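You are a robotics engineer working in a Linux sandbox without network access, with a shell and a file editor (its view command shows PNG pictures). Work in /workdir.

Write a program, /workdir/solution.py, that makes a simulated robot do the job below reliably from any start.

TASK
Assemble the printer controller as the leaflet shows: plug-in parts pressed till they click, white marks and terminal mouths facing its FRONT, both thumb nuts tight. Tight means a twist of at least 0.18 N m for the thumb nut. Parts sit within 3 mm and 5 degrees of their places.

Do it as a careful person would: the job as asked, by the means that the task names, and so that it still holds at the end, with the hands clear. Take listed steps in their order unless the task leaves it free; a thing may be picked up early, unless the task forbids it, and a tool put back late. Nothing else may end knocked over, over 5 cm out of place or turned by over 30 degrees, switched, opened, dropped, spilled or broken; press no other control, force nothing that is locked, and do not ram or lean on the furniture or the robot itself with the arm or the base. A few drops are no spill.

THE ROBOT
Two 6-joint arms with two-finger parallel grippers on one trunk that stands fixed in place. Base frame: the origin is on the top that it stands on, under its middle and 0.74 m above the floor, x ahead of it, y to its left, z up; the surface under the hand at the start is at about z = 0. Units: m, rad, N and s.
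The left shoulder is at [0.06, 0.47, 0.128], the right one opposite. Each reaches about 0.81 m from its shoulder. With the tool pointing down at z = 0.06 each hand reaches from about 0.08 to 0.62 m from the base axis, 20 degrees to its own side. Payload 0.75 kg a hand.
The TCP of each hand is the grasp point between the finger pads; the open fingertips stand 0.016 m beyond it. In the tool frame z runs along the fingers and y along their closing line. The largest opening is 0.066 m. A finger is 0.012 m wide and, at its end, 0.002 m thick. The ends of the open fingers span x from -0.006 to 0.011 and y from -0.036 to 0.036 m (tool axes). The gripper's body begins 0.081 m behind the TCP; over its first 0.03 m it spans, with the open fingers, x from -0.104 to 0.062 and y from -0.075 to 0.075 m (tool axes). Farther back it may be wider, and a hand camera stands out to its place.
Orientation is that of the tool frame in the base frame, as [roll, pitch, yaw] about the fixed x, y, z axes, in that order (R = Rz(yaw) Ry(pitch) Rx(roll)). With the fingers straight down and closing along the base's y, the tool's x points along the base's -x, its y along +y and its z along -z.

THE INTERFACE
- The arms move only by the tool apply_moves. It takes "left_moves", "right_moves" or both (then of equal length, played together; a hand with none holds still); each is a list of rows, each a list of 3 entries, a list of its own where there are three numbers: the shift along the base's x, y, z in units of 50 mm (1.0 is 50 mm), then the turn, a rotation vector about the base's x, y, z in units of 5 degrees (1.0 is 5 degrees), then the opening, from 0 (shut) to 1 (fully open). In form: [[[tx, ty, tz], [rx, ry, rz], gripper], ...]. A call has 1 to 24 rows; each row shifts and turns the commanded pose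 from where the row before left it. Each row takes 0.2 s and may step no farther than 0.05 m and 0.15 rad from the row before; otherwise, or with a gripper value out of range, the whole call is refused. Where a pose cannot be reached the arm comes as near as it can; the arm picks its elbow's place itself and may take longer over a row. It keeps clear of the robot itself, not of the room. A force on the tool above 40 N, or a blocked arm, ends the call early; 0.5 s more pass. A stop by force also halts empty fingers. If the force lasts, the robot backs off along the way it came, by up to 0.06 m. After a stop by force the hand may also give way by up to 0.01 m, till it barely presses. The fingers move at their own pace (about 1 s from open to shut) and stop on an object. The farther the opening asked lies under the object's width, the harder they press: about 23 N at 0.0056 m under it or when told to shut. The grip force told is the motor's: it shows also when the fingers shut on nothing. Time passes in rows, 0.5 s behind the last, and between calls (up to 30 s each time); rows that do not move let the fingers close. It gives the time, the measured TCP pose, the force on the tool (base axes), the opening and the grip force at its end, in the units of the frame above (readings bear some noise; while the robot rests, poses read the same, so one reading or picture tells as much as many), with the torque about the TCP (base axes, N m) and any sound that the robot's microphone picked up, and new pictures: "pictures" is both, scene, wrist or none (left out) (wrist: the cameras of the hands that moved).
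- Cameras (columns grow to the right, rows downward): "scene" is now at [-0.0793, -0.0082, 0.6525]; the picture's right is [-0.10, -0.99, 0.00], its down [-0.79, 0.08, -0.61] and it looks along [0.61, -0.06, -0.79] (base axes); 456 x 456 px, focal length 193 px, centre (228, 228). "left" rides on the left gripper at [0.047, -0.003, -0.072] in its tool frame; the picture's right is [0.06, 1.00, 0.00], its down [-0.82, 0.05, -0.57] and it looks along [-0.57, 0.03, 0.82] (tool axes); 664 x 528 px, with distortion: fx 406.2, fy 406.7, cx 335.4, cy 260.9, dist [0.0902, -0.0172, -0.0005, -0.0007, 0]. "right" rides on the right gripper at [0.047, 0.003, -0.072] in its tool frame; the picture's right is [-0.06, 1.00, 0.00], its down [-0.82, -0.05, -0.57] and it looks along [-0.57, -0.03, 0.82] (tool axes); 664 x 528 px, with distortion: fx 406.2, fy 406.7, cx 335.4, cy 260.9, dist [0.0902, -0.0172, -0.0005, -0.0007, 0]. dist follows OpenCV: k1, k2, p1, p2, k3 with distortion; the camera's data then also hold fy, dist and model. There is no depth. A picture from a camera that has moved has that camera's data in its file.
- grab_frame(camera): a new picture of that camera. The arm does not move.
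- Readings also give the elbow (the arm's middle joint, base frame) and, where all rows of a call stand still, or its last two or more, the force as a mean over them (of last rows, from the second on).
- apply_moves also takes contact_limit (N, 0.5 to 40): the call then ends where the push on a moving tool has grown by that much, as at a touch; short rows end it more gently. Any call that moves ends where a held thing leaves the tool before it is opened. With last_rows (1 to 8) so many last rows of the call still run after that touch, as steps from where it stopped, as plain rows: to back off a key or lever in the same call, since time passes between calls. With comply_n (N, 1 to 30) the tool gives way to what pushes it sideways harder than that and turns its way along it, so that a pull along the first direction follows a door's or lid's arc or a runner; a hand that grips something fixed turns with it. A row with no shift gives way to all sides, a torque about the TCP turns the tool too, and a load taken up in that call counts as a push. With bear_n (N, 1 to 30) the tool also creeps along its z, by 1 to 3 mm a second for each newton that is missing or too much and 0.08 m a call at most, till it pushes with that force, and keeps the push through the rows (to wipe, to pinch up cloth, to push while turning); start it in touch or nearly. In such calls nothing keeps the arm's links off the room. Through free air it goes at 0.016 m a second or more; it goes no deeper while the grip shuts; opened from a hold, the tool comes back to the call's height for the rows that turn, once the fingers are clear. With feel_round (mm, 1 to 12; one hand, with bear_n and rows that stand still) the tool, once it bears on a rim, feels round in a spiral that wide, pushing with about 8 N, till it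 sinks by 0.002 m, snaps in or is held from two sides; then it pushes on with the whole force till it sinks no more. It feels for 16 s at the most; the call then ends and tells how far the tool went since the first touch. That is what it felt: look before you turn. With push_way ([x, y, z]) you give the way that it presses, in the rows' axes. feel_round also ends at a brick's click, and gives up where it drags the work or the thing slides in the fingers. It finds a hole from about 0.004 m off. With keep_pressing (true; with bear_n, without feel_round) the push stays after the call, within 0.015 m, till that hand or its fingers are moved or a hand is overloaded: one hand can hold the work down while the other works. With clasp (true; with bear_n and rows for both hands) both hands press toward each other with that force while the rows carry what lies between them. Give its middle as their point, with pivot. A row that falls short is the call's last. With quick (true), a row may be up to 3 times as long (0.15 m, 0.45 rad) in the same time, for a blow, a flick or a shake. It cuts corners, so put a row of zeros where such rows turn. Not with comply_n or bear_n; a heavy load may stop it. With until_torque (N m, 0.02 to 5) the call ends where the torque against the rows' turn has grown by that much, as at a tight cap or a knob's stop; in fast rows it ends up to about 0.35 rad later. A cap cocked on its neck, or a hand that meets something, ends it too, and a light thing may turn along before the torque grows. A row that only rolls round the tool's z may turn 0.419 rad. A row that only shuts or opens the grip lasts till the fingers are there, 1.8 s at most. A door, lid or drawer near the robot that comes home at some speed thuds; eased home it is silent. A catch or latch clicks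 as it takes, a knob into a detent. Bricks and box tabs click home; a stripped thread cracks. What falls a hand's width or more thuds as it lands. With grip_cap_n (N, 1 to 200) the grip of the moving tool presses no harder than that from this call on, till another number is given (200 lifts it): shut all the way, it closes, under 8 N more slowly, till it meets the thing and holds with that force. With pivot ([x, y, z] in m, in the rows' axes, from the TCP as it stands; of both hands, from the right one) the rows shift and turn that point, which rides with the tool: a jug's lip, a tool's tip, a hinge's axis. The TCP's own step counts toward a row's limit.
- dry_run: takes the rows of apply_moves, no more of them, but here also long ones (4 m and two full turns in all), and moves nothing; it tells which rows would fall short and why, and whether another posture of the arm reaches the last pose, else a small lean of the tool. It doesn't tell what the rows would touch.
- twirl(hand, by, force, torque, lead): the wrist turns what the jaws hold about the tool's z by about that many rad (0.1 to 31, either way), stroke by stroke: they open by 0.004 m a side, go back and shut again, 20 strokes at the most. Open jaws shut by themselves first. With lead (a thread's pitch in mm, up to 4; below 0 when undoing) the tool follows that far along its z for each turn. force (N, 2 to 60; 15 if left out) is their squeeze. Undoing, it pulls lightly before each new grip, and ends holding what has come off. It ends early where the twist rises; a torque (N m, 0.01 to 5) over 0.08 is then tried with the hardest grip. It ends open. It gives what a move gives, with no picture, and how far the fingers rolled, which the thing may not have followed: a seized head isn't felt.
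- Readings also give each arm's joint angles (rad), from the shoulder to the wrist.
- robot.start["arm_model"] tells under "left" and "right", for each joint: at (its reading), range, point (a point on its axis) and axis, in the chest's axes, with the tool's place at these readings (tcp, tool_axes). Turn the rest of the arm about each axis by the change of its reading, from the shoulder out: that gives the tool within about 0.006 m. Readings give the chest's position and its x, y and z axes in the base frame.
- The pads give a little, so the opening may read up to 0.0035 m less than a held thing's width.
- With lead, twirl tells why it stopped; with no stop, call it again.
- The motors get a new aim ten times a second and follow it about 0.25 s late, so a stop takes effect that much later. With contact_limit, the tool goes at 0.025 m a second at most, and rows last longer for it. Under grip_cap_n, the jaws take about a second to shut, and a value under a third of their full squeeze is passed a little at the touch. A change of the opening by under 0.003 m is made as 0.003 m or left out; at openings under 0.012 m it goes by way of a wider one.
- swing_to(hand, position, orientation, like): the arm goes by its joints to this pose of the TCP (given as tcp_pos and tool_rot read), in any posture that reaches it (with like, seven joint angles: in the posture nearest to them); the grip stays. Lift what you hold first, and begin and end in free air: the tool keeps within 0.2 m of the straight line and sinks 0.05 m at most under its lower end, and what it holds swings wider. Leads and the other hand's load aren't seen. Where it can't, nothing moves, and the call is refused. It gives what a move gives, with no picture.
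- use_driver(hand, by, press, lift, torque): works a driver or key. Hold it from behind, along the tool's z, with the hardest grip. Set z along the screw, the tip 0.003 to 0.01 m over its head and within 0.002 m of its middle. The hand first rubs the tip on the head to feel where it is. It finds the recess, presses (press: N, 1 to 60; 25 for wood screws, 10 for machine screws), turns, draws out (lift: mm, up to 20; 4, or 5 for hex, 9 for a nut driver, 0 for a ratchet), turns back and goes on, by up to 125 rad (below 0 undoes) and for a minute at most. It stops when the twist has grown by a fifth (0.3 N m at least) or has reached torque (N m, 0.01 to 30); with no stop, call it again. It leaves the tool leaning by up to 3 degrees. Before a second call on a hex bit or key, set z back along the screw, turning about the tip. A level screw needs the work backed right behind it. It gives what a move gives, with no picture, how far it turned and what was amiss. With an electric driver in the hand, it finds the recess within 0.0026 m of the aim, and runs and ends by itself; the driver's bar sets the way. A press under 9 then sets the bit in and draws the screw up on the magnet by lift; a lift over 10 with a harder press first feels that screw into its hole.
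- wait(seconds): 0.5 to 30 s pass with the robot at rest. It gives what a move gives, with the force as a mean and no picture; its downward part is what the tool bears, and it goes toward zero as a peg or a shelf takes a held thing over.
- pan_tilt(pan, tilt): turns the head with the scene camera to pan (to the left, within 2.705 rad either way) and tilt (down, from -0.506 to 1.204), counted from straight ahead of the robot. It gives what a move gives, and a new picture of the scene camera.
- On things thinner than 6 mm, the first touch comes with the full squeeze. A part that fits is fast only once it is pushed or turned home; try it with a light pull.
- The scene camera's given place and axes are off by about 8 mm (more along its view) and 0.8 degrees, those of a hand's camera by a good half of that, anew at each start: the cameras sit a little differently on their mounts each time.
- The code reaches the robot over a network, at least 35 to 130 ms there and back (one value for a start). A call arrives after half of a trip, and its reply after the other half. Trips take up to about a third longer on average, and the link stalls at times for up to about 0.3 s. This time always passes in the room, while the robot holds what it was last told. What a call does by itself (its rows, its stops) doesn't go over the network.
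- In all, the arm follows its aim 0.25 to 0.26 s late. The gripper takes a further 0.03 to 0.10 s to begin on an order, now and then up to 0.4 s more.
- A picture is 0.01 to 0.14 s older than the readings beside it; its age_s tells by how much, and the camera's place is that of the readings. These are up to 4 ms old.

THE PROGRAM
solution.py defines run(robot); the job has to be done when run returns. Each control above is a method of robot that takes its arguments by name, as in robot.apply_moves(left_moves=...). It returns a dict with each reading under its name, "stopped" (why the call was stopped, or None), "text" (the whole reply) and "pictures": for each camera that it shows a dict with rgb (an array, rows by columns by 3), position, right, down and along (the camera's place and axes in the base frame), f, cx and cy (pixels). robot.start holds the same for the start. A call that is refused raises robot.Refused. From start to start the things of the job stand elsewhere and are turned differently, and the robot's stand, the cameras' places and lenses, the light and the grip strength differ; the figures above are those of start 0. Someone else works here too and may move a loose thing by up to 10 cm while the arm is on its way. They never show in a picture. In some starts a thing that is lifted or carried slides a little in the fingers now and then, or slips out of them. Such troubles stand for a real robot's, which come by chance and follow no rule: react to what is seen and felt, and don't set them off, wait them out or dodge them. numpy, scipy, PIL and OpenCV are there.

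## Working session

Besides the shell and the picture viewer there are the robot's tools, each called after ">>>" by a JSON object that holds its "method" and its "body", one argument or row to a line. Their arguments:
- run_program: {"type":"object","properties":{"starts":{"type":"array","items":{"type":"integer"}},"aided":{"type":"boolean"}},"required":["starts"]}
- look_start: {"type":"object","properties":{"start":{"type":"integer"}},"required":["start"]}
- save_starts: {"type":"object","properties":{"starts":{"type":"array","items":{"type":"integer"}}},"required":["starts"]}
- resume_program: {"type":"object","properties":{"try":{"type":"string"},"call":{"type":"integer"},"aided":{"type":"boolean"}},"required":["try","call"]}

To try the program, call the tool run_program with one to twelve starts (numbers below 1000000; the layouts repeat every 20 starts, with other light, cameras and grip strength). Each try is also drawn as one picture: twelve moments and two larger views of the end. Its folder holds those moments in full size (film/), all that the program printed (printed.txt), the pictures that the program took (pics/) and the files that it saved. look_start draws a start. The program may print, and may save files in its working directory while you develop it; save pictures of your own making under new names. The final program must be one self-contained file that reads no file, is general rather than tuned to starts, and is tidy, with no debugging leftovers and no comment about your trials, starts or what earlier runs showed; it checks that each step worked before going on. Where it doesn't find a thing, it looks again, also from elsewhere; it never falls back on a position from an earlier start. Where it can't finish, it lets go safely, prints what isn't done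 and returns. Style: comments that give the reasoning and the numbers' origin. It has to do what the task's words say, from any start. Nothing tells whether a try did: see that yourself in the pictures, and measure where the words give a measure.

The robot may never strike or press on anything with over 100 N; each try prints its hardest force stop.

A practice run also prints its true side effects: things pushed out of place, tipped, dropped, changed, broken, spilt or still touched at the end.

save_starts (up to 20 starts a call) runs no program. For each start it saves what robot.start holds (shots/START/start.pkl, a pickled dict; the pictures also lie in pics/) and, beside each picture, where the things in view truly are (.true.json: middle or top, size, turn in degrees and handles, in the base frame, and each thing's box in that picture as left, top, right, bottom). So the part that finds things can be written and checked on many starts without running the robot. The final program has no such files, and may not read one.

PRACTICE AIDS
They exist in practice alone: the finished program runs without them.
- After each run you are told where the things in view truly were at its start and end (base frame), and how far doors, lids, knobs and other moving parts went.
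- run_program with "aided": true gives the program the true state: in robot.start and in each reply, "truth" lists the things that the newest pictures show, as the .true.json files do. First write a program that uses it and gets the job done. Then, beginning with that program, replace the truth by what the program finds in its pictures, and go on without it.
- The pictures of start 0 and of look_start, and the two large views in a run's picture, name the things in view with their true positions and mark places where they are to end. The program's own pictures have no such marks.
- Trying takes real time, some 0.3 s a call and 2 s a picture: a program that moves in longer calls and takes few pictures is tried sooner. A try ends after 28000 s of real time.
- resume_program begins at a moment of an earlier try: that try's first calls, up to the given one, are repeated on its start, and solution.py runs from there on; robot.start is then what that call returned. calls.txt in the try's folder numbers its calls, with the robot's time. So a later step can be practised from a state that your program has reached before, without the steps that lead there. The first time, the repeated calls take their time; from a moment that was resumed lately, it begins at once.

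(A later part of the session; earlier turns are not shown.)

View /workdir/pics/a.png

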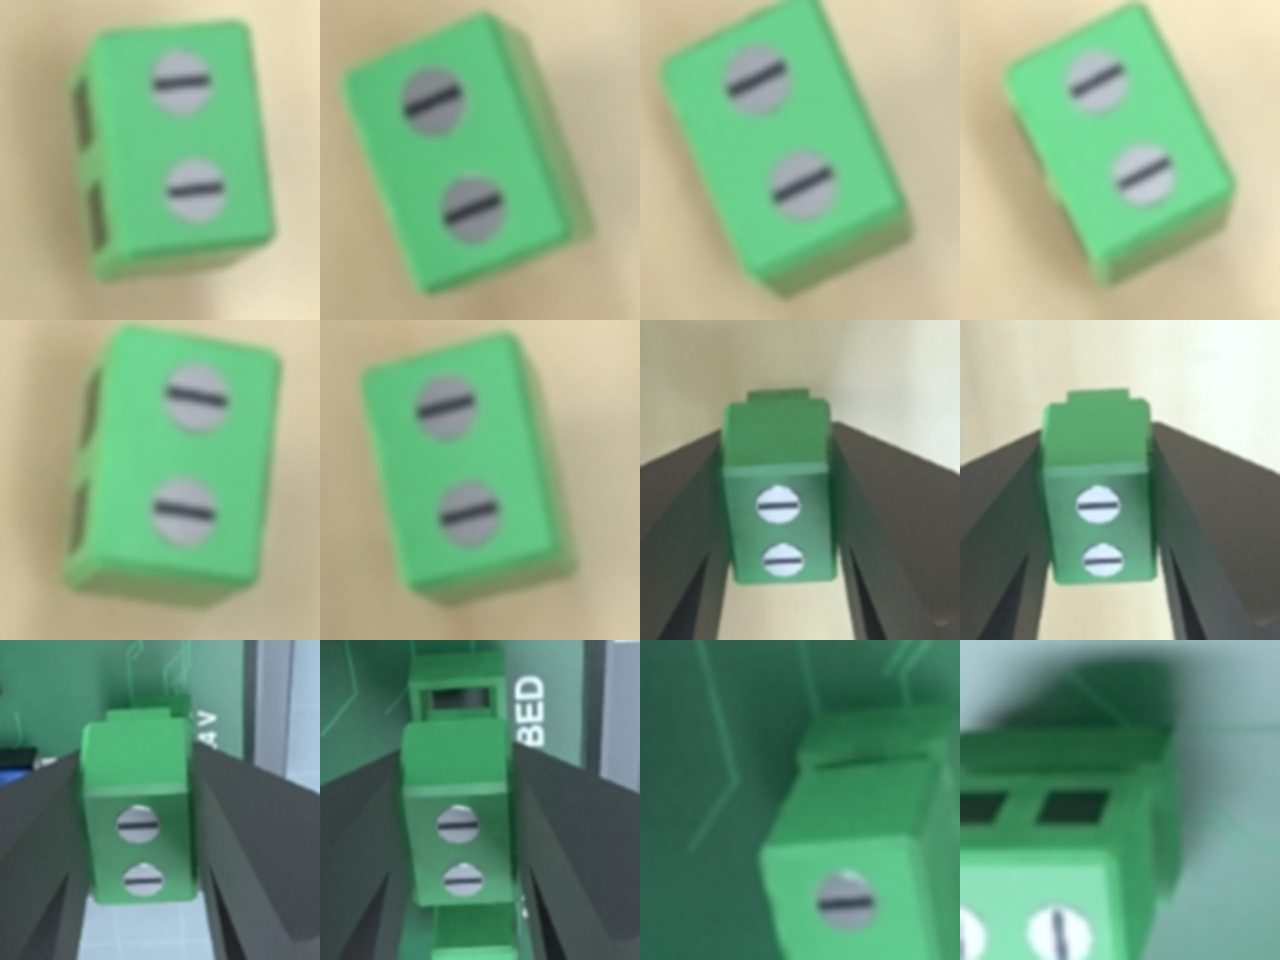

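```bash
cd /workdir; wc -l src/*.py; cat src/i_parts.py
```

```text
   129 src/a_math.py
   127 src/b_solid.py
    86 src/c_models.py
   238 src/d_view.py
    69 src/e_overview.py
   133 src/f_calibration.py
    83 src/g_room.py
   274 src/h_arm.py
   339 src/i_parts.py
   228 src/j_grasps.py
   231 src/k_bench.py
   550 src/m_job.py
  2487 total


# ------------------------------------------------------------ small parts

def directions(count):
    """Directions spread evenly over the sphere."""
    z, a = 1 - (2 * np.arange(count) + 1) / count, np.arange(count) * np.pi * (3 - 5 ** .5)
    return np.c_[np.sqrt(1 - z * z) * np.cos(a), np.sqrt(1 - z * z) * np.sin(a), z]


class Kind:
    """A kind of small part. alike are the turns that leave it as it was."""
    SIDES, SPOTS = directions(160), 80

    def __init__(self, name, pieces, count, colours, grips, alike=(np.eye(4),), round_=False, solid=None):
        self.name, self.pieces, self.count, self.colours = name, pieces, count, colours
        self.grips, self.alike, self.round = np.array(grips) * MM, np.array(alike), round_
        self.solid = solid or Solid(pieces, .7)
        self.middle, self.hull = self.solid.middle, self.solid.corners
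        self.skin = skin(pieces, 3 if self.solid.radius < .05 else 10)
        spins = pose(about(Z, np.arange(0, 360, 15 if round_ else 360) * DEG))
        self.turns = (self.alike[:, None] @ spins).reshape(-1, 4, 4)

    def looks(self):
        """For each side it may be seen from: spots that show, their materials and the area (mm2) of each."""
        steps = np.arange(-self.solid.radius, self.solid.radius, MM)
        rays, out = np.c_[grid(steps, steps) / .25, np.ones(len(steps) ** 2)], []
        for side in self.SIDES:
            M = pose(turn_onto(side, -Z), .25 * Z) @ pose(p=-self.middle)
            depth, face = self.solid.cast(M, rays)
            hit = np.flatnonzero(face >= 0)
            few = hit[np.linspace(0, len(hit) - 1, self.SPOTS).astype(int)]
            out.append((app(inv(M), rays[few] * depth[few, None]) - self.middle,
                        self.solid.materials[face[few]], len(hit) / self.SPOTS))
        spots, materials, area = map(np.array, zip(*out))
        return np.float32(spots), materials, area

    def attitudes(self):
        """Orientations to start a search from, some 20 degrees apart; the likeliest come exactly."""
        ups = np.vstack([np.eye(3), -np.eye(3), directions(90)])
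        if self.round:
            return turn_onto(Z, np.vstack([ups, about(Z, np.arange(18) * 20 * DEG) @ X]))
        return (about(Z, np.arange(18) * 20 * DEG)[:, None] @ turn_onto(ups, Z)).reshape(-1, 3, 3)

    def on_floor(self, R):
        """Poses in these orientations that touch z = 0, the part's middle over the origin."""
        p = -R @ self.middle
        p[..., 2] = -(R[..., 2, :] @ self.hull.T).min(-1)
        return pose(R, p)

    def rests(self):
        """The ways to stand on a flat floor, each with the tilt (rad) that the part falls back from."""
        rests = []
        for down in np.vstack([-np.eye(3), np.eye(3), ConvexHull(self.hull).equations[:, :3]]):
            rest = self.on_floor(turn_onto(down, -Z))
            corners, middle = app(rest, self.hull) / MM, app(rest, self.middle) / MM
            foot = cv2.convexHull(np.float32(corners[corners[:, 2] < .2, :2]))
            tipping = np.arctan2(cv2.pointPolygonTest(foot, (0, 0), True), middle[2])
            known = any(angle(rest[2, :3], (other @ self.turns)[:, 2, :3]).min() < 10 * DEG for other, _ in rests)
            if tipping > 9 * DEG and not known and (self.round or abs(down[:2]).min() < .01):
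                rests.append((rest, tipping))
        return rests

    def releases(self, rest, tipping):
        """Poses to let the part go in so that it comes to this rest, each with its tilt."""
        tilts = [(axis, sign * tilt * DEG) for axis in (X, Y) for sign in (-1, 1) for tilt in (14, 28) if (tilt + 10) * DEG < tipping]
        return [(self.on_floor(about(axis, tilt) @ rest[:3, :3]), abs(tilt)) for axis, tilt in [(X, 0)] + tilts]

    def apart(self, A, B):
        """The angle between two poses, as far as it makes a difference."""
        same = B @ self.alike
        if self.round:
            return angle(A[:3, 2], same[:, :3, 2]).min()
        return norm(rotvec(same[:, :3, :3] @ A[:3, :3].T)).min()


DRIVER = Kind("motor driver", DRIVER_SHAPE, 5, (BLUE, PURPLE), [(0, 1.4, 15), (0, 0, 7)])
MODULE = Kind("network module", MODULE_SHAPE, 1, (BLUE,), [(0, 1.8, 13), (0, 0, 7)])
BLUE_FUSE = Kind("blue fuse", fuse_shape(BLUE), 1, (BLUE,), [(0, 0, 13)], (np.eye(4), HALF_TURN))
RED_FUSE = Kind("red fuse", fuse_shape(RED), 1, (RED,), [(0, 0, 13)], (np.eye(4), HALF_TURN))
TERMINAL = Kind("terminal block", TERMINAL_SHAPE, 4, (GREEN,), [(0, 0, 15)])
PILLAR = Kind("pillar", PILLAR_SHAPE, 2, (WHITE,), [(0, 0, 26), (0, 0, 17)], (np.eye(4), pose(about(X, np.pi), .034 * Z)), True)
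NUT = Kind("thumb nut", NUT_SHAPE, 2, (DARK,), [(0, 0, 10)], round_=True)
MAIN_BOARD = Kind("main board", BOARD, 1, (), [(0, -3.1, 14)], solid=LANDMARKS["board"])
FAN_BRIDGE = Kind("fan bridge", BRIDGE, 1, (), [(0, 0, 10)], (np.eye(4), HALF_TURN), solid=LANDMARKS["bridge"])
FUSES = [BLUE_FUSE, RED_FUSE]
PLUGS = [DRIVER, MODULE, TERMINAL] + FUSES
KINDS = [DRIVER, MODULE] + FUSES + [TERMINAL, PILLAR, NUT]
HIGHEST_FLOOR = .066    # that a part can fall on: the mounted bridge


class Part:
    """A loose part as it was last seen. lead tells how far behind the best pose turned otherwise was."""

    def __init__(self, kind, T, merit=0., agreed=0., resting=False):
        self.kind, self.T, self.merit, self.agreed, self.resting, self.lead = kind, T, merit, agreed, resting, 1.

    @property
    def middle(self):
        return app(self.T, self.kind.middle)

    @property
    def worth(self):
        """Its merit as a share of what a flawless match would have."""
        _, materials, area = self.kind.looks
        return self.merit / np.mean(Evidence.FOR[materials].sum(1) * area)

    @property
    def convincing(self):
        """Weak colours will do where the edges fit very well: the module shows only a thin blue rim."""
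        return self.worth > .2 and self.agreed > .48 or self.worth > .07 and self.agreed > .65

    @property
    def tilt(self):
        return angle((self.T @ self.kind.alike)[:, :3, 2], Z).min()


class Evidence:
    """For each pixel of a picture (at half size), what it says for or against each material being there."""
    # Grey and dark are also the colours of the kit board and its shadows, so they prove less.
    FOR = np.float32([0, 1, 1, 1, 1, .5, .6, .8, .15, 0])
    AGAINST = np.float32([0, .7, .7, .7, .7, .3, .7, .5, .7, 0])

    def __init__(self, shot, things):
        self.shot, self.eye = shot, shot.T[:3, 3]
        small = cv2.resize(shot.rgb, None, fx=.5, fy=.5, interpolation=cv2.INTER_AREA)
        fits = likeness(small / shot.white)
        fits[..., WHITE] = self.paleness(small)
        self.greenness = np.float16(small @ [-.5, 1, -.5])
        self.gain = np.float16(fits * self.FOR - (1 - fits) * self.AGAINST) * shot.free[::2, ::2, None]
        unexplained = self.gain.copy()
        for pieces, T in things:
            if pieces is BOARD or pieces is BRIDGE:     # their plates hide what was listed before them
                plate = cv2.erode(shot.cover(pieces[:1], inv(shot.T) @ T, 0), np.ones((9, 9)))[::2, ::2] > 0
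                self.gain[plate] = unexplained[plate]
            self.explain(pieces, T)

    def paleness(self, small):
        """White plastic in the shade is no brighter than the kit board, but a trace less blue."""
        light, tint = tint_of(cv2.medianBlur(small, 3) / self.shot.white)
        warmth = np.float32(tint @ [16, -22])       # 0 for the kit board, 1 for white, 5 for the table
        bare = (norm(tint) < .03) & (light > .5)

        def behind(values, usual):
            levels = np.uint8(np.clip(np.where(bare, values - usual, 0) * 100 + 128, 0, 255))[::2, ::2].copy()
            return cv2.resize((cv2.medianBlur(levels, 25) - 128.) / 100, values.shape[::-1]) + usual

        usual_warmth, usual_light = (np.median(warmth[bare]), np.median(light[bare])) if bare.mean() > .1 else (0, 1)
        sign = ramp(warmth - behind(warmth, usual_warmth), .2, .55) + ramp(light / behind(light, usual_light), 1.1, 1.3)
        return np.minimum(sign, 1) * ramp(light, .4, .6) * ramp(norm(tint - [.022, -.03]), .06, .035)

    def explain(self, pieces, T):
        """Pixels that a known thing accounts for speak for nothing else of its colours."""
        M = inv(self.shot.T) @ T
        if pieces is BOARD:
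            # A terminal block that has fallen on the board is of a far stronger green.
            plate, pieces = self.shot.cover(pieces[:1], M)[::2, ::2] > 0, pieces[1:]
            if plate.any():
                keep = ramp(self.greenness[plate] / max(np.median(self.greenness[plate]), 10), 1.4, 1.8)
                self.gain[plate, GREEN] = np.minimum(self.gain[plate, GREEN], keep)
                self.gain[plate, DARK] = np.minimum(self.gain[plate, DARK], .6 - self.greenness[plate] / 20)
        colours = {piece[2] for piece in pieces}
        groups = [(pieces[pieces is BRIDGE:], range(HIDDEN) if pieces is LEAFLET else (DARK, WHITE, GREY, BRASS))] + [
            ([piece for piece in pieces if piece[2] in alike], alike)
            for alike in ((BLUE, PURPLE), (GREEN,), (RED,)) if colours.intersection(alike)]
        for group, materials in groups:
            covered = self.shot.cover(group, M, 8 if pieces is LEAFLET else 3)[::2, ::2] > 0
            for material in materials:
                self.gain[covered, material] = np.minimum(self.gain[covered, material], 0)

    def merit(self, kind, R, middles):
        """The evidence (mm2) for a part in each of these orientations and places."""
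        if len(R) > 2000:
            return np.concatenate([self.merit(kind, R[k:k + 1000], middles[k:k + 1000]) for k in range(0, len(R), 1000)])
        spots, materials, area = kind.looks
        side = (np.einsum("ni,nij->nj", self.eye - middles, R) @ kind.SIDES.T).argmax(1)
        back = inv(self.shot.T)
        P = spots[side] @ np.float32(back[:3, :3] @ R).swapaxes(1, 2) + np.float32(app(back, middles))[:, None]
        u, v = (np.clip(P[..., k] / P[..., 2] * np.float32(self.shot.f[k] / 2) + np.float32(self.shot.c[k] / 2 + .25),
                        0, self.gain.shape[1 - k] - 1).astype(np.int32) for k in (0, 1))
        return self.gain[v, u, materials[side]].sum(1, dtype=np.float32) * area[side]

    def sees(self, point, radius=.012):
        """The share of a ball round this point that shows."""
        P = app(inv(self.shot.T), point) + radius * np.array([[0, 0, 0], X, -X, Y, -Y])
        return self.shot.shows(P).mean()


def best_evidence(evidence, point):
    """The nearest pictures that show this point, if possible from different sides."""
    shown = [(e.sees(point) ** 2 / norm(e.eye - point), e) for e in evidence]
    shown, chosen = [[worth, e] for worth, e in shown if worth > 1.2], []
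    while shown and len(chosen) < (6 if len(evidence) <= 6 else 4):
        shown.sort(key=lambda entry: entry[0])
        chosen.append(shown.pop()[1])
        for entry in shown:
            entry[0] *= .6 + .4 * ramp(angle(entry[1].eye - point, chosen[-1].eye - point), 0, .4)
    return chosen


def sites(evidence, points, materials, radius=.007):
    """How strongly the pictures agree on a patch of these materials round each point."""
    total, seen, least = np.zeros(len(points)), np.zeros(len(points)), np.ones(len(points))
    for e in evidence:
        P = app(inv(e.shot.T), points)
        shown = np.flatnonzero(e.shot.shows(P) & (P[:, 2] < .4))
        if len(shown):
            size = int(radius * e.shot.f[0] / np.median(P[shown, 2])) | 1
            patch = np.float32(np.maximum(e.gain[..., materials].max(-1), 0)) / e.FOR[materials[0]]
            u, v = (e.shot.project(P[shown]) / 2).astype(int).T
            strength = cv2.blur(patch, (size, size))[v, u]
            total[shown] += strength
            seen[shown] += 1
            least[shown] = np.minimum(least[shown], strength)
    return (total + least * (seen > 0)) / (seen + 2)


def mouths_ahead(T, shots):
    """Whether a terminal block's mouths are on the side where T has them: 1 if surely, -1 if surely not.

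    Even at a slant of 10 degrees they are 30 % darker than the wall round them; a plain back is even within 6 %.
    """
    total = 0
    for shot in shots:
        eye = unit(app(inv(T), shot.T[:3, 3]) - TERMINAL.middle)
        front = -np.sign(eye[1])
        holes, wall = (app(inv(shot.T) @ T, grid(x, [-front * 6.35], z) * MM)
                       for x, z in (((-5, -3.4, 3.4, 5), (12.6, 13.6, 14.6)), ((-5, 0, 5), (8.6, 18.8))))
        if shot.shows(np.vstack([holes, wall])).all():
            holes, wall = shot.colours(shot.project(holes)), shot.colours(shot.project(wall))
            darker = 1 - np.median(holes[:, 1]) / max(np.median(wall[:, 1]), .01)
            total += front * (2 * ramp(darker, .04, .3) - 1) * ramp(abs(eye[1]), .12, .22) * likeness(wall)[:, GREEN].mean()
    return np.clip(total, -1, 1)


def search(kind, evidence, point, floor):
    """The pose of a part of this kind near the point that the pictures support best.

    Many poses are scored by their colours, the best are improved by random steps,
    and the edges are fitted last. This is done once with the part resting on one
    of its faces, as most do, and once with it tilted at will.
    """
    rng = np.random.default_rng(0)

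    def lowest(R):
        return (R[:, 2] @ (kind.hull - kind.middle).T).min(1)

    def merit(R, middles):
        # A part neither sinks into the floor nor hovers above what stands round it.
        above = (middles[:, 2] + lowest(R) - floor[0]) / MM
        wrong = np.maximum(-1 - above, 0) + np.maximum(above - (floor[1] - floor[0]) / MM - 1, 0)
        return np.mean([e.merit(kind, R, middles) for e in evidence], 0) - 15 * wrong

    def climb(R, middles, axes):
        middles[:, 2] = np.clip(middles[:, 2], floor[0] - lowest(R), floor[1] - lowest(R))
        scores = merit(R, middles)
        for k, keep in enumerate((90, 60, 40, 24, 16, 12)):
            best = np.argsort(-scores)[:keep]
            size = np.r_[0, np.ones(600 // keep)][:, None] * .75 ** k
            steps = rng.normal(size=(2, keep, len(size), 3)) * size
            R = (rot(steps[0] * axes * 9 * DEG) @ R[best, None]).reshape(-1, 3, 3)
            middles = (middles[best, None] + steps[1] * 2.5 * MM).reshape(-1, 3)
            scores = merit(R, middles)
            best = scores.reshape(keep, -1).argmax(1) + np.arange(keep) * len(size)
            R, middles, scores = R[best], middles[best], scores[best]
        poses = []
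        for k in np.argsort(-scores)[:np.sum(scores >= scores.max() - .4 * abs(scores.max()))]:
            T = pose(R[k], middles[k] - R[k] @ kind.middle)
            if all(kind.apart(T, other) > 15 * DEG for other in poses):
                poses.append(T)
        return poses[:3]

    def fitted(T, resting):
        tilt = .01 if resting else .2
        fit = Fit(kind.solid, [e.shot for e in evidence], T, (5, 4, 3, 2), (.002, .002, .002, tilt, tilt, .2))
        colours = merit(fit.T[None, :3, :3], app(fit.T, kind.middle)[None])[0]
        # With two more ways to adapt, a tilted pose has to be clearly the better one.
        return Part(kind, fit.T, max(colours, 0) * (.4 + fit.agreed) * (1 if resting else .92), fit.agreed, resting)

    R = np.array([about(Z, yaw * DEG) @ rest[:3, :3] for rest, _ in kind.rests for yaw in range(0, 360, 15)])
    around = point * [1, 1, 0] + grid(*[np.arange(-.014, .015, .0035)] * 2, [0])
    level = climb(np.repeat(R, len(around), 0), np.tile(around, (len(R), 1)), Z)
    starts = np.repeat([point, app(level[0], kind.middle)], 1 + 1000 // len(kind.attitudes), 0)
    middles = np.repeat(starts, len(kind.attitudes), 0)
    tilted = climb(np.tile(kind.attitudes, (len(starts), 1, 1)), middles + rng.normal(0, .002, middles.shape), 1)
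    found = [fitted(T, True) for T in level] + [fitted(T, False) for T in tilted]
    best = max(found, key=lambda part: part.merit)
    # Little tells a part's front from its back, and a round part's ends from each other.
    twin = about(X if kind.round else Z, np.pi)
    found.append(fitted(best.T @ pose(twin, kind.middle - twin @ kind.middle), best.resting))
    for part in found if kind is TERMINAL else ():
        part.merit *= 1 + .25 * min(mouths_ahead(part.T, [e.shot for e in evidence]), 0)
    best = max(found, key=lambda part: part.merit)
    rivals = [part.merit for part in found if kind.apart(part.T, best.T) > 40 * DEG]
    best.lead = 1 - max(rivals, default=0) / max(best.merit, 1)
    return best


def floor_under(room, point):
    """The lowest and the highest that a part near this point can rest on."""
    near = room.height(point + grid(*[np.arange(-.018, .019, .002)] * 2, [0]))
    return near.min(), min(near.max(), near.min() + .035)


def find_parts(evidence, room, points):
    """The parts near these points, and the places that look like one but fit none.

    room holds what they may rest on. The colours are gone through from the plainest
    to the faintest. Each part found explains its pixels, lest they be taken for another.
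    """
    found, hints = [], []
    points = points[room.height(points) < HIGHEST_FLOOR]
    ground = np.min([room.height(points + step) for step in grid([-.004, 0, .004], [-.004, 0, .004], [0])], 0)
    points = np.vstack([points + (ground + z)[:, None] * Z for z in (.005, .012, .019)])
    for colour in (GREEN, RED, BLUE, DARK, WHITE):
        kinds = [kind for kind in KINDS if kind.colours[0] == colour]
        materials = sorted({m for kind in kinds for m in kind.colours})
        strength, failed = sites(evidence, points, materials), 0
        while strength.max(initial=0) > .1 and failed < 5:
            point = points[strength.argmax()]
            near = norm((points - point)[:, :2]) < .012
            point = np.average(points[near], 0, strength[near] ** 4)
            strength[near], chosen = 0, best_evidence(evidence, point)
            options = [search(kind, chosen, point, floor_under(room, point)) for kind in kinds if chosen]
            part = max(options, key=lambda part: part.merit, default=None)
            if not part or not part.convincing or any(norm(part.middle - other.middle) < .009 for other in found):
                failed += 1
                hints.append((colour, point))
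                trace("rejected", point=point, part=part and (part.kind.name, part.worth, part.agreed))  #dev
                continue
            found.append(part)
            for e in evidence:
                e.explain(part.kind.pieces, part.T)
            near = (norm(points - part.middle) < .05) & (strength > 0)
            strength[near] = sites(evidence, points[near], materials)
    return found, hints
```

```bash
cd /workdir; cat src/k_bench.py; cat src/g_room.py
```

```text
# ------------------------------------------------------------------ bench

class Bench:
    """What is known of the table: the arms' errors, the large things and the small parts."""
    PARKED = {side: ik(side, pose(DOWN, (.3, SHOULDER[side][1], .25))) for side in SHOULDER}
    USUAL = (-.06, -.46), (.58, .2)     # the small parts' half of the kit board and the table round it

    def __init__(self, robot):
        self.robot = robot
        self.arms = {side: Arm(robot, side) for side in SHOULDER}
        self.left, self.right = self.arms.values()
        self.places, self.leaflet = {}, None
        self.parts, self.hints = [], []     # hints are spots of a part's colour that no part fitted
        self.mounted = []                   # pairs of a kind and its pose on the chassis
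        self.absent = None                  # the large thing that is in a hand
        self.glances = 0                    # seeds the choice of viewpoints, so that each look differs

    def things(self, without=()):
        things = [(ROBOT, np.eye(4)), (LEAFLET, self.leaflet)]
        things += [(LANDMARKS[name].pieces, T) for name, T in self.places.items() if name not in (*without, self.absent)]
        things += [(kind.pieces, self.places["chassis"] @ T) for kind, T in self.mounted]
        return things + [(part.kind.pieces, part.T) for part in self.parts if part not in without]

    def room(self, without=()):
        return Room(self.things(without))

    def park(self, arm):
        if abs(arm.q - self.PARKED[arm.side]).max() > .1:
            arm.travel(self.room(), self.PARKED[arm.side])

    def make_way_for(self, arm):
        self.park(self.left if arm is self.right else self.right)

    def look_over(self):
        """With the arms out of the way, find the large things from the head."""
        unknown = Room([(ROBOT, np.eye(4)), ([block(350, 0, 500, 900, 0, 80, DARK)], np.eye(4))])
        for arm in self.arms.values():
            arm.travel(unknown, self.PARKED[arm.side])
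        for pan, tilt in ((0, 1.05), (0, .9), (.2, 1.15), (-.2, 1.15)):
            self.robot.pan_tilt(pan=pan, tilt=tilt)
            self.robot.wait(seconds=.5)
            found = overview(self.robot.grab_frame(camera="scene")["pictures"]["scene"])
            if found:
                view, self.places = found
                self.leaflet = find_leaflet(view, self.places["kit"]).T
                return
        raise Trouble("the kit is not in sight")

    def varied_shots(self, arm, targets, count):
        """Pictures of these places from postures as unlike each other as can be."""
        room = self.room()
        q, _ = arm.viewpoints(room, np.repeat(targets, 400, 0), .25, 32)
        q = q[abs(q[:, 5]) < 2]
        weighed, chosen = q * [4, 3, 2, 1.5, 2, 1], [arm.effort(q).argmin()]
        while len(chosen) < count:
            chosen.append(norm(weighed[:, None] - weighed[chosen]).min(1).argmax())
        shots = arm.look_from(room, q[chosen], 32)
        if len(shots) < count - 2:
            raise Trouble("the kit cannot be looked at")
        return shots

    def bare_points(self):
        """Points of the kit board on which none of the large things stands."""
        points = app(self.places["kit"], grid(np.arange(-.35, .351, .01), np.arange(-.13, .131, .01), [0]))
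        return points[self.room().height(points, 16) < KIT_TOP + MM]

    def calibrate(self):
        """Let each hand camera look at the large things, and so find their places and the arms' errors."""
        arms, rough, bare = list(self.arms.values()), dict(self.places), self.bare_points()
        kit = rough["kit"]
        middle, shots, sightings = self.places["chassis"][:3, 3], [], []
        for arm, side in ((self.left, -1), (self.right, 1)):
            targets = np.vstack([app(self.places["kit"], [(side * x, y, 0) for x in (.2, .28) for y in (-.06, .04)]), middle])
            own = self.varied_shots(arm, targets, 8)
            if arm is self.left:
                self.park(arm)
            seen = [(shot, app(inv(shot.T), bare)) for shot in own]
            arm.white = arm.white * bare_colour(np.vstack([s.colours(s.project(P[s.shows(P)])) for s, P in seen]))
            sightings += sight_fingers([shot.refresh() for shot in own])
            shots += own
        known, votes = list(sightings), dict.fromkeys(self.places, 0)
        adjust(arms, self.places, rough, sightings)
        for shot in shots:
            unsure = len({id(s.q) for s in sightings if s.arm is shot.arm}) < 4
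            sightings += sight_landmarks(shot.refresh(), self.places, votes, unsure)
            for name in [name for name in votes if votes[name] < 0]:
                votes[name], rough[name] = -votes[name], rough[name] @ HALF_TURN
                for s in sightings:
                    s.M = s.M @ HALF_TURN if s.name == name else s.M
            adjust(arms, self.places, rough, sightings)
        # Now that the arms are known, every match starts close to the truth.
        sightings = known + [s for shot in shots for s in sight_landmarks(shot.refresh(), self.places, votes, False)]
        misses = norm(adjust(arms, self.places, rough, sightings))
        self.leaflet = self.places["kit"] @ (HALF_TURN if rough["kit"][:3, 0] @ kit[:3, 0] < 0 else np.eye(4)) @ inv(kit) @ self.leaflet
        trace("calibrated", arms={a.side: (a.given_mount, a.errors, a.white) for a in arms}, places=dict(self.places), leaflet=self.leaflet, misses=misses, votes=votes, names=[(s.arm.side, s.name) for s in sightings])  #dev
        return [shot.refresh() for shot in shots]

    def evidence(self, shots):
        """What these pictures show beyond the known things. The studs come last: they stand out of the plates."""
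        things = [(KIT[1:] if pieces is KIT else pieces, T) for pieces, T in self.things()]
        return [Evidence(shot, things + [(CHASSIS[-2:], self.places["chassis"])]) for shot in shots]

    def take_stock(self, shots, points):
        """Put the small parts that these pictures show at these points in the place of those known there."""
        tree = cKDTree(points[:, :2])
        self.parts = [part for part in self.parts if tree.query(part.middle[:2])[0] > 3 * MM]
        self.hints = [hint for hint in self.hints if tree.query(hint[1][:2])[0] > 3 * MM]
        found, hints = find_parts(self.evidence(shots), self.room(self.parts), points)
        self.parts += [part for part in found if all(norm(part.middle - old.middle) > .009 for old in self.parts)]
        self.hints += hints
        trace("stock", parts=[(p.kind.name, p.T, p.worth, p.agreed, p.lead) for p in found], shots=len(shots))  #dev

    def survey(self, lower, upper, distance=.23, shots=()):
        """Look at every point of this stretch of table from two sides, and find the parts there."""
        arm = self.left if lower[1] + upper[1] > .08 else self.right
        self.make_way_for(arm)
        self.glances += 1
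        room, rng, shots = self.room(), np.random.default_rng(self.glances), list(shots)
        points = grid(*(np.arange(a, b, .02) for a, b in zip(lower, upper)), [0])
        points = points[room.height(points) < HIGHEST_FLOOR]
        points[:, 2] = room.height(points) + .008
        arm.set_opening(arm.OPEN)
        q, cameras = arm.viewpoints(room, rng.choice(points, 1500), distance, 32, self.glances)
        cameras = np.vstack([np.reshape([shot.T for shot in shots], (-1, 4, 4)), cameras])
        P, eyes = np.float32(app(inv(cameras), points)), cameras[:, :3, 3]
        sees = (shots or [arm.look()])[0].shows(P) & (norm(P) < distance + .07) & room.in_sight(eyes, points)
        ways, first, count = unit(eyes[:, None] - points), np.zeros_like(points), np.zeros(len(points))
        chosen = []
        for k in range(len(shots) + min(25, len(q))):
            news = sees & (count < 2) & (np.sum(ways * first, -1) < np.cos(15 * DEG))
            if k >= len(shots):
                k = news.sum(1).argmax()
                if news[k].sum() < 3:
                    break
                chosen.append(q[k - len(shots)])
            first[news[k]] = ways[k, news[k]]
            count += news[k]
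        shots += arm.look_from(room, chosen, 32)
        self.take_stock(shots, grid(*(np.arange(a, b, .003) for a, b in zip(lower, upper)), [0]))

    def look_round(self, point):
        """Survey as far as someone may have moved a part, or as it may have bounced."""
        self.survey(point[:2] - .12, point[:2] + .12, .19)

    def close_shots(self, point, count=3, distance=.14, unlike=(), unlisted=()):
        """Pictures of this point from near by, from sides well apart from each other and from earlier shots."""
        self.glances += 1
        room, options = Room(unlisted, self.room()), []
        top = np.append(point[:2], max(point[2], room.height(point)))
        for arm in self.arms.values():
            if not len(arm.load):
                q, cameras = arm.viewpoints(room, np.tile(point, (1500, 1)), distance + np.arange(1500) % 3 * .02, 16, self.glances)
                free = room.in_sight(cameras[:, :3, 3], top[None])[:, 0]
                at_hand = abs(arm.q - self.PARKED[arm.side]).max() > .1
                options.append((min(free.sum(), 300) * (2.5 if at_hand else 1), arm, q[free], cameras[free, :3, 3] - point))
        _, arm, q, ways = max(options, key=lambda option: option[0])
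        if len(q) < 10:
            if distance > .33:
                raise Trouble("a place cannot be looked at")
            return self.close_shots(point, count, distance + .03, unlike, unlisted)
        self.make_way_for(arm)
        arm.opening, shots = arm.OPEN, list(unlike)
        for _ in range(count):
            apart = np.min([np.full(len(q), 40 * DEG)] + [angle(ways, shot.T[:3, 3] - point) for shot in shots], 0)
            # From straight above, neither a part's height nor its lean would show; 40 mm farther off costs as much as 7 degrees.
            k = (apart - .15 * arm.effort(q) - abs(angle(ways, Z) - 30 * DEG) - 3 * norm(ways)).argmax()
            arm.travel(room, q[k])
            shots.append(arm.look())
        return shots

    def inspect(self, point, kind):
        """The part of this kind at the point, or None; its neighbours are noted too."""
        points, shots = grid(*[np.arange(-.04, .04, .003)] * 2, [0]), []
        for _ in range(2):
            shots = self.close_shots(point, unlike=shots)
            self.take_stock(shots, points[norm(points) < .04] + point * [1, 1, 0])
            near = [part for part in self.parts if part.kind is kind and norm(part.middle - point) < .03]
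            part = min(near, key=lambda part: norm(part.middle - point), default=None)
            if part is None or part.lead > .1 and part.agreed > .55:
                break
        return part

    def searches(self, kind):
        """Look for a kind of part ever farther afield, pausing after each look."""
        x, y = self.places["chassis"][:2, 3]
        for stretch in (None, self.USUAL, ((x - .1, y - .13), (x + .1, y + .13), .17), ((-.06, .1), (.62, .5)),
                        ((.15, -.7), (.7, -.4)), ((-.06, -.46), (.3, .1), .18), ((.28, -.46), (.62, .1), .18)):
            if stretch:
                yield self.survey(*stretch)
            for colour, point in [hint for hint in self.hints if hint[0] in kind.colours][:6]:
                yield self.inspect(point, kind)

    def solid_of(self, name):
        if name != "chassis":
            return LANDMARKS[name]
        return Solid(CHASSIS + [piece for kind, T in self.mounted for piece in moved(kind.pieces, T)], 2)

    def find_again(self, name):
        """Find a large thing within 0.13 m and 45 degrees of how it was last seen."""
        solid, point = self.solid_of(name), self.places[name][:3, 3]
        last = flat(*point, yaw_of(self.places[name]))
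        steps = grid(*[np.arange(-.13, .131, .004)] * 2, np.arange(-45, 46, 3) * DEG)
        moves = pose(about(Z, steps[:, 2]), steps * [1, 1, 0])
        for distance in (.26, .32):
            shots = self.close_shots(point, 2, distance)
            # Most of their edges run along x, so they also fit fairly well when shifted that way.
            fits = [Fit(solid, shots, self.places[name] @ pose(p=x * X), (12, 8, 5, 3, 2), (.01, .05)) for x in (0, -.012, .012)]
            if max(fit.agreed for fit in fits) < .6:
                for shot in shots:
                    M = inv(shot.T) @ last
                    fits += [Fit(solid, shots, shot.T @ change @ M, (16, 12, 8, 5, 3, 2), (.02, .2))
                             for change in best_changes(shot, [(solid, last)], M @ moves @ inv(M), 4)]
            fit = max(fits, key=lambda fit: fit.merit * (fit.count > 150))
            trace("found", name=name, T=fit.T, T0=self.places[name], agreed=fit.agreed, count=fit.count)  #dev
            if fit.agreed > .48 and fit.count > 150:
                self.places[name] = flat(*fit.T[:2, 3], KIT_TOP, yaw_of(fit.T)) if name == "chassis" else fit.T
                return fit.T
        raise Trouble(f"the {name} is not in sight")

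    def spots(self):
        """Free, level places to set a part down at: one that both arms reach, and one for each alone."""
        room = self.room()
        points = grid(np.arange(.12, .5, .01), np.arange(-.35, .351, .01), [0])
        points[:, 2] = room.height(points)
        ring = grid(*[np.arange(-.02, .021, .01)] * 2, [0])
        level = (room.height(points[:, None] + ring).min(1) > points[:, 2] - MM) & (points[:, 2] < KIT_TOP + MM)
        points = points[level & (room.height(points, 32) < points[:, 2] + MM)]
        crowded = .05 * (room.height(points, 50) > points[:, 2] + .012)
        return [points[(norm(points[:, :2] - near) + crowded).argmin()] for near in ((.24, 0), (.3, -.2), (.3, .2))]


# -------------------------------------------------------------- obstacles

def skin(pieces, step):
    """Points (m) about step mm apart along the pieces' edges and over their faces."""
    points = []
    for lo, hi, _, _ in pieces:
        for share in np.linspace(0, 1, int(norm(hi - lo).max() / step) + 2):
            ring = lo + share * (hi - lo)
            rings = [ring]
            if share in (0, 1):
                middle = ring.mean(0)
                rings = [middle + s * (ring - middle)
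                         for s in np.linspace(1, 0, int(np.ptp(ring, axis=0)[:2].min() / 2 / step) + 1, endpoint=False)]
            for ring in rings:
                for a, b in zip(ring, np.roll(ring, -1, 0)):
                    points.append(np.linspace(a, b, int(norm(b - a) / step) + 1, endpoint=False))
    return np.vstack(points) * MM


FINGER_SKIN = np.vstack([
    skin([loft(finger_section(0, 0), finger_section(16, 0), DARK)], 3),
    skin([loft(finger_section(-30, 0), finger_section(-3, 0), DARK)], 6),
    skin([loft(outline(-30, 28, 5, 30, -62), outline(-19, 27, 4, 28, -33), DARK)], 9)])
# The slide, the camera, the block opposite it and the wrist.
PALM_SKIN = skin([block(-3.5, 0, 63, 150, -95, -62, DARK), block(45, 0, 34, 30, -92, -68, DARK),
                  block(-76, 0, 82, 52, -135, -88, DARK), rod(0, 0, 84, -235, -95, DARK, sides=8)], 18)


def hand_skin(width):
    finger = FINGER_SKIN + [0, width / 2, 0]
    return np.vstack([finger, finger * [1, -1, 1], PALM_SKIN])


# The head's pole and the arms' feet and first links, with the room that the robot insists on round them.
ROBOT = [rod(0, 0, 140, 0, 700, DARK)] + [rod(60, y, 203, 0, 190, DARK) for y in (-470, 470)]


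class Room:
    """A map of how high things stand, in cells of 1 mm, to keep the hands clear of them."""
    CORNER, SHAPE = np.array([-.2, -.7]), (1050, 1400)
    MARGINS = (1, 2, 4, 8, 16, 32)      # mm

    def __init__(self, things, base=None):
        self.heights = np.zeros(self.SHAPE, np.float32) if base is None else base.heights.copy()
        self.grown = {}
        for pieces, T in things:
            for lo, hi, _, _ in pieces:
                lo, hi = app(T, lo * MM), app(T, hi * MM)
                # A long slanting piece is drawn in slices, lest all of it count as high as its top.
                slices = np.linspace(0, 1, int(norm((hi - lo).mean(0)[:2]) / .004) + 2)
                for a, b in zip(slices, slices[1:]):
                    self.draw(np.vstack([lo + a * (hi - lo), lo + b * (hi - lo)]))

    def draw(self, corners):
        cells = (corners[:, :2] - self.CORNER) / MM
        first = np.maximum(cells.min(0).astype(int), 0)
        last = np.maximum(cells.max(0).astype(int) + 2, 0)
        patch = self.heights[first[0]:last[0], first[1]:last[1]]
        if patch.size:
            mask = np.zeros(patch.shape, np.uint8)
            cv2.fillConvexPoly(mask, cv2.convexHull(np.int32(np.round(cells - first)[:, ::-1])), 1)
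            np.maximum(patch, mask * np.float32(corners[:, 2].max()), out=patch)

    def height(self, points, margin=0):
        """The highest top within margin mm of each point."""
        if margin not in self.grown:
            shape = cv2.MORPH_ELLIPSE if margin < 10 else cv2.MORPH_RECT
            self.grown[margin] = cv2.dilate(self.heights, cv2.getStructuringElement(shape, (2 * margin + 1,) * 2))
        cells = np.clip((points[..., :2] - self.CORNER) / MM + .5, 0, np.array(self.SHAPE) - 1).astype(int)
        return self.grown[margin][cells[..., 0], cells[..., 1]]

    def clear(self, points, margin, above=None):
        """Whether all points of each set keep margin mm beside things and above mm over them."""
        return (points[..., 2] - self.height(points, margin)).min(-1) >= (margin if above is None else above) * MM

    def in_sight(self, eyes, points):
        """Whether nothing stands between each eye and each point, the last 15 mm left out."""
        steps = np.array([.015, .022, .03, .04, .05, .065, .08, .1])[:, None]
        lines = (points[:, None] + unit(some[:, None] - points)[:, :, None] * steps
                 for some in np.array_split(eyes, len(eyes) * len(points) // 20000 + 1))
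        return np.vstack([(line[..., 2] > self.height(line)).all(-1) for line in lines])
```

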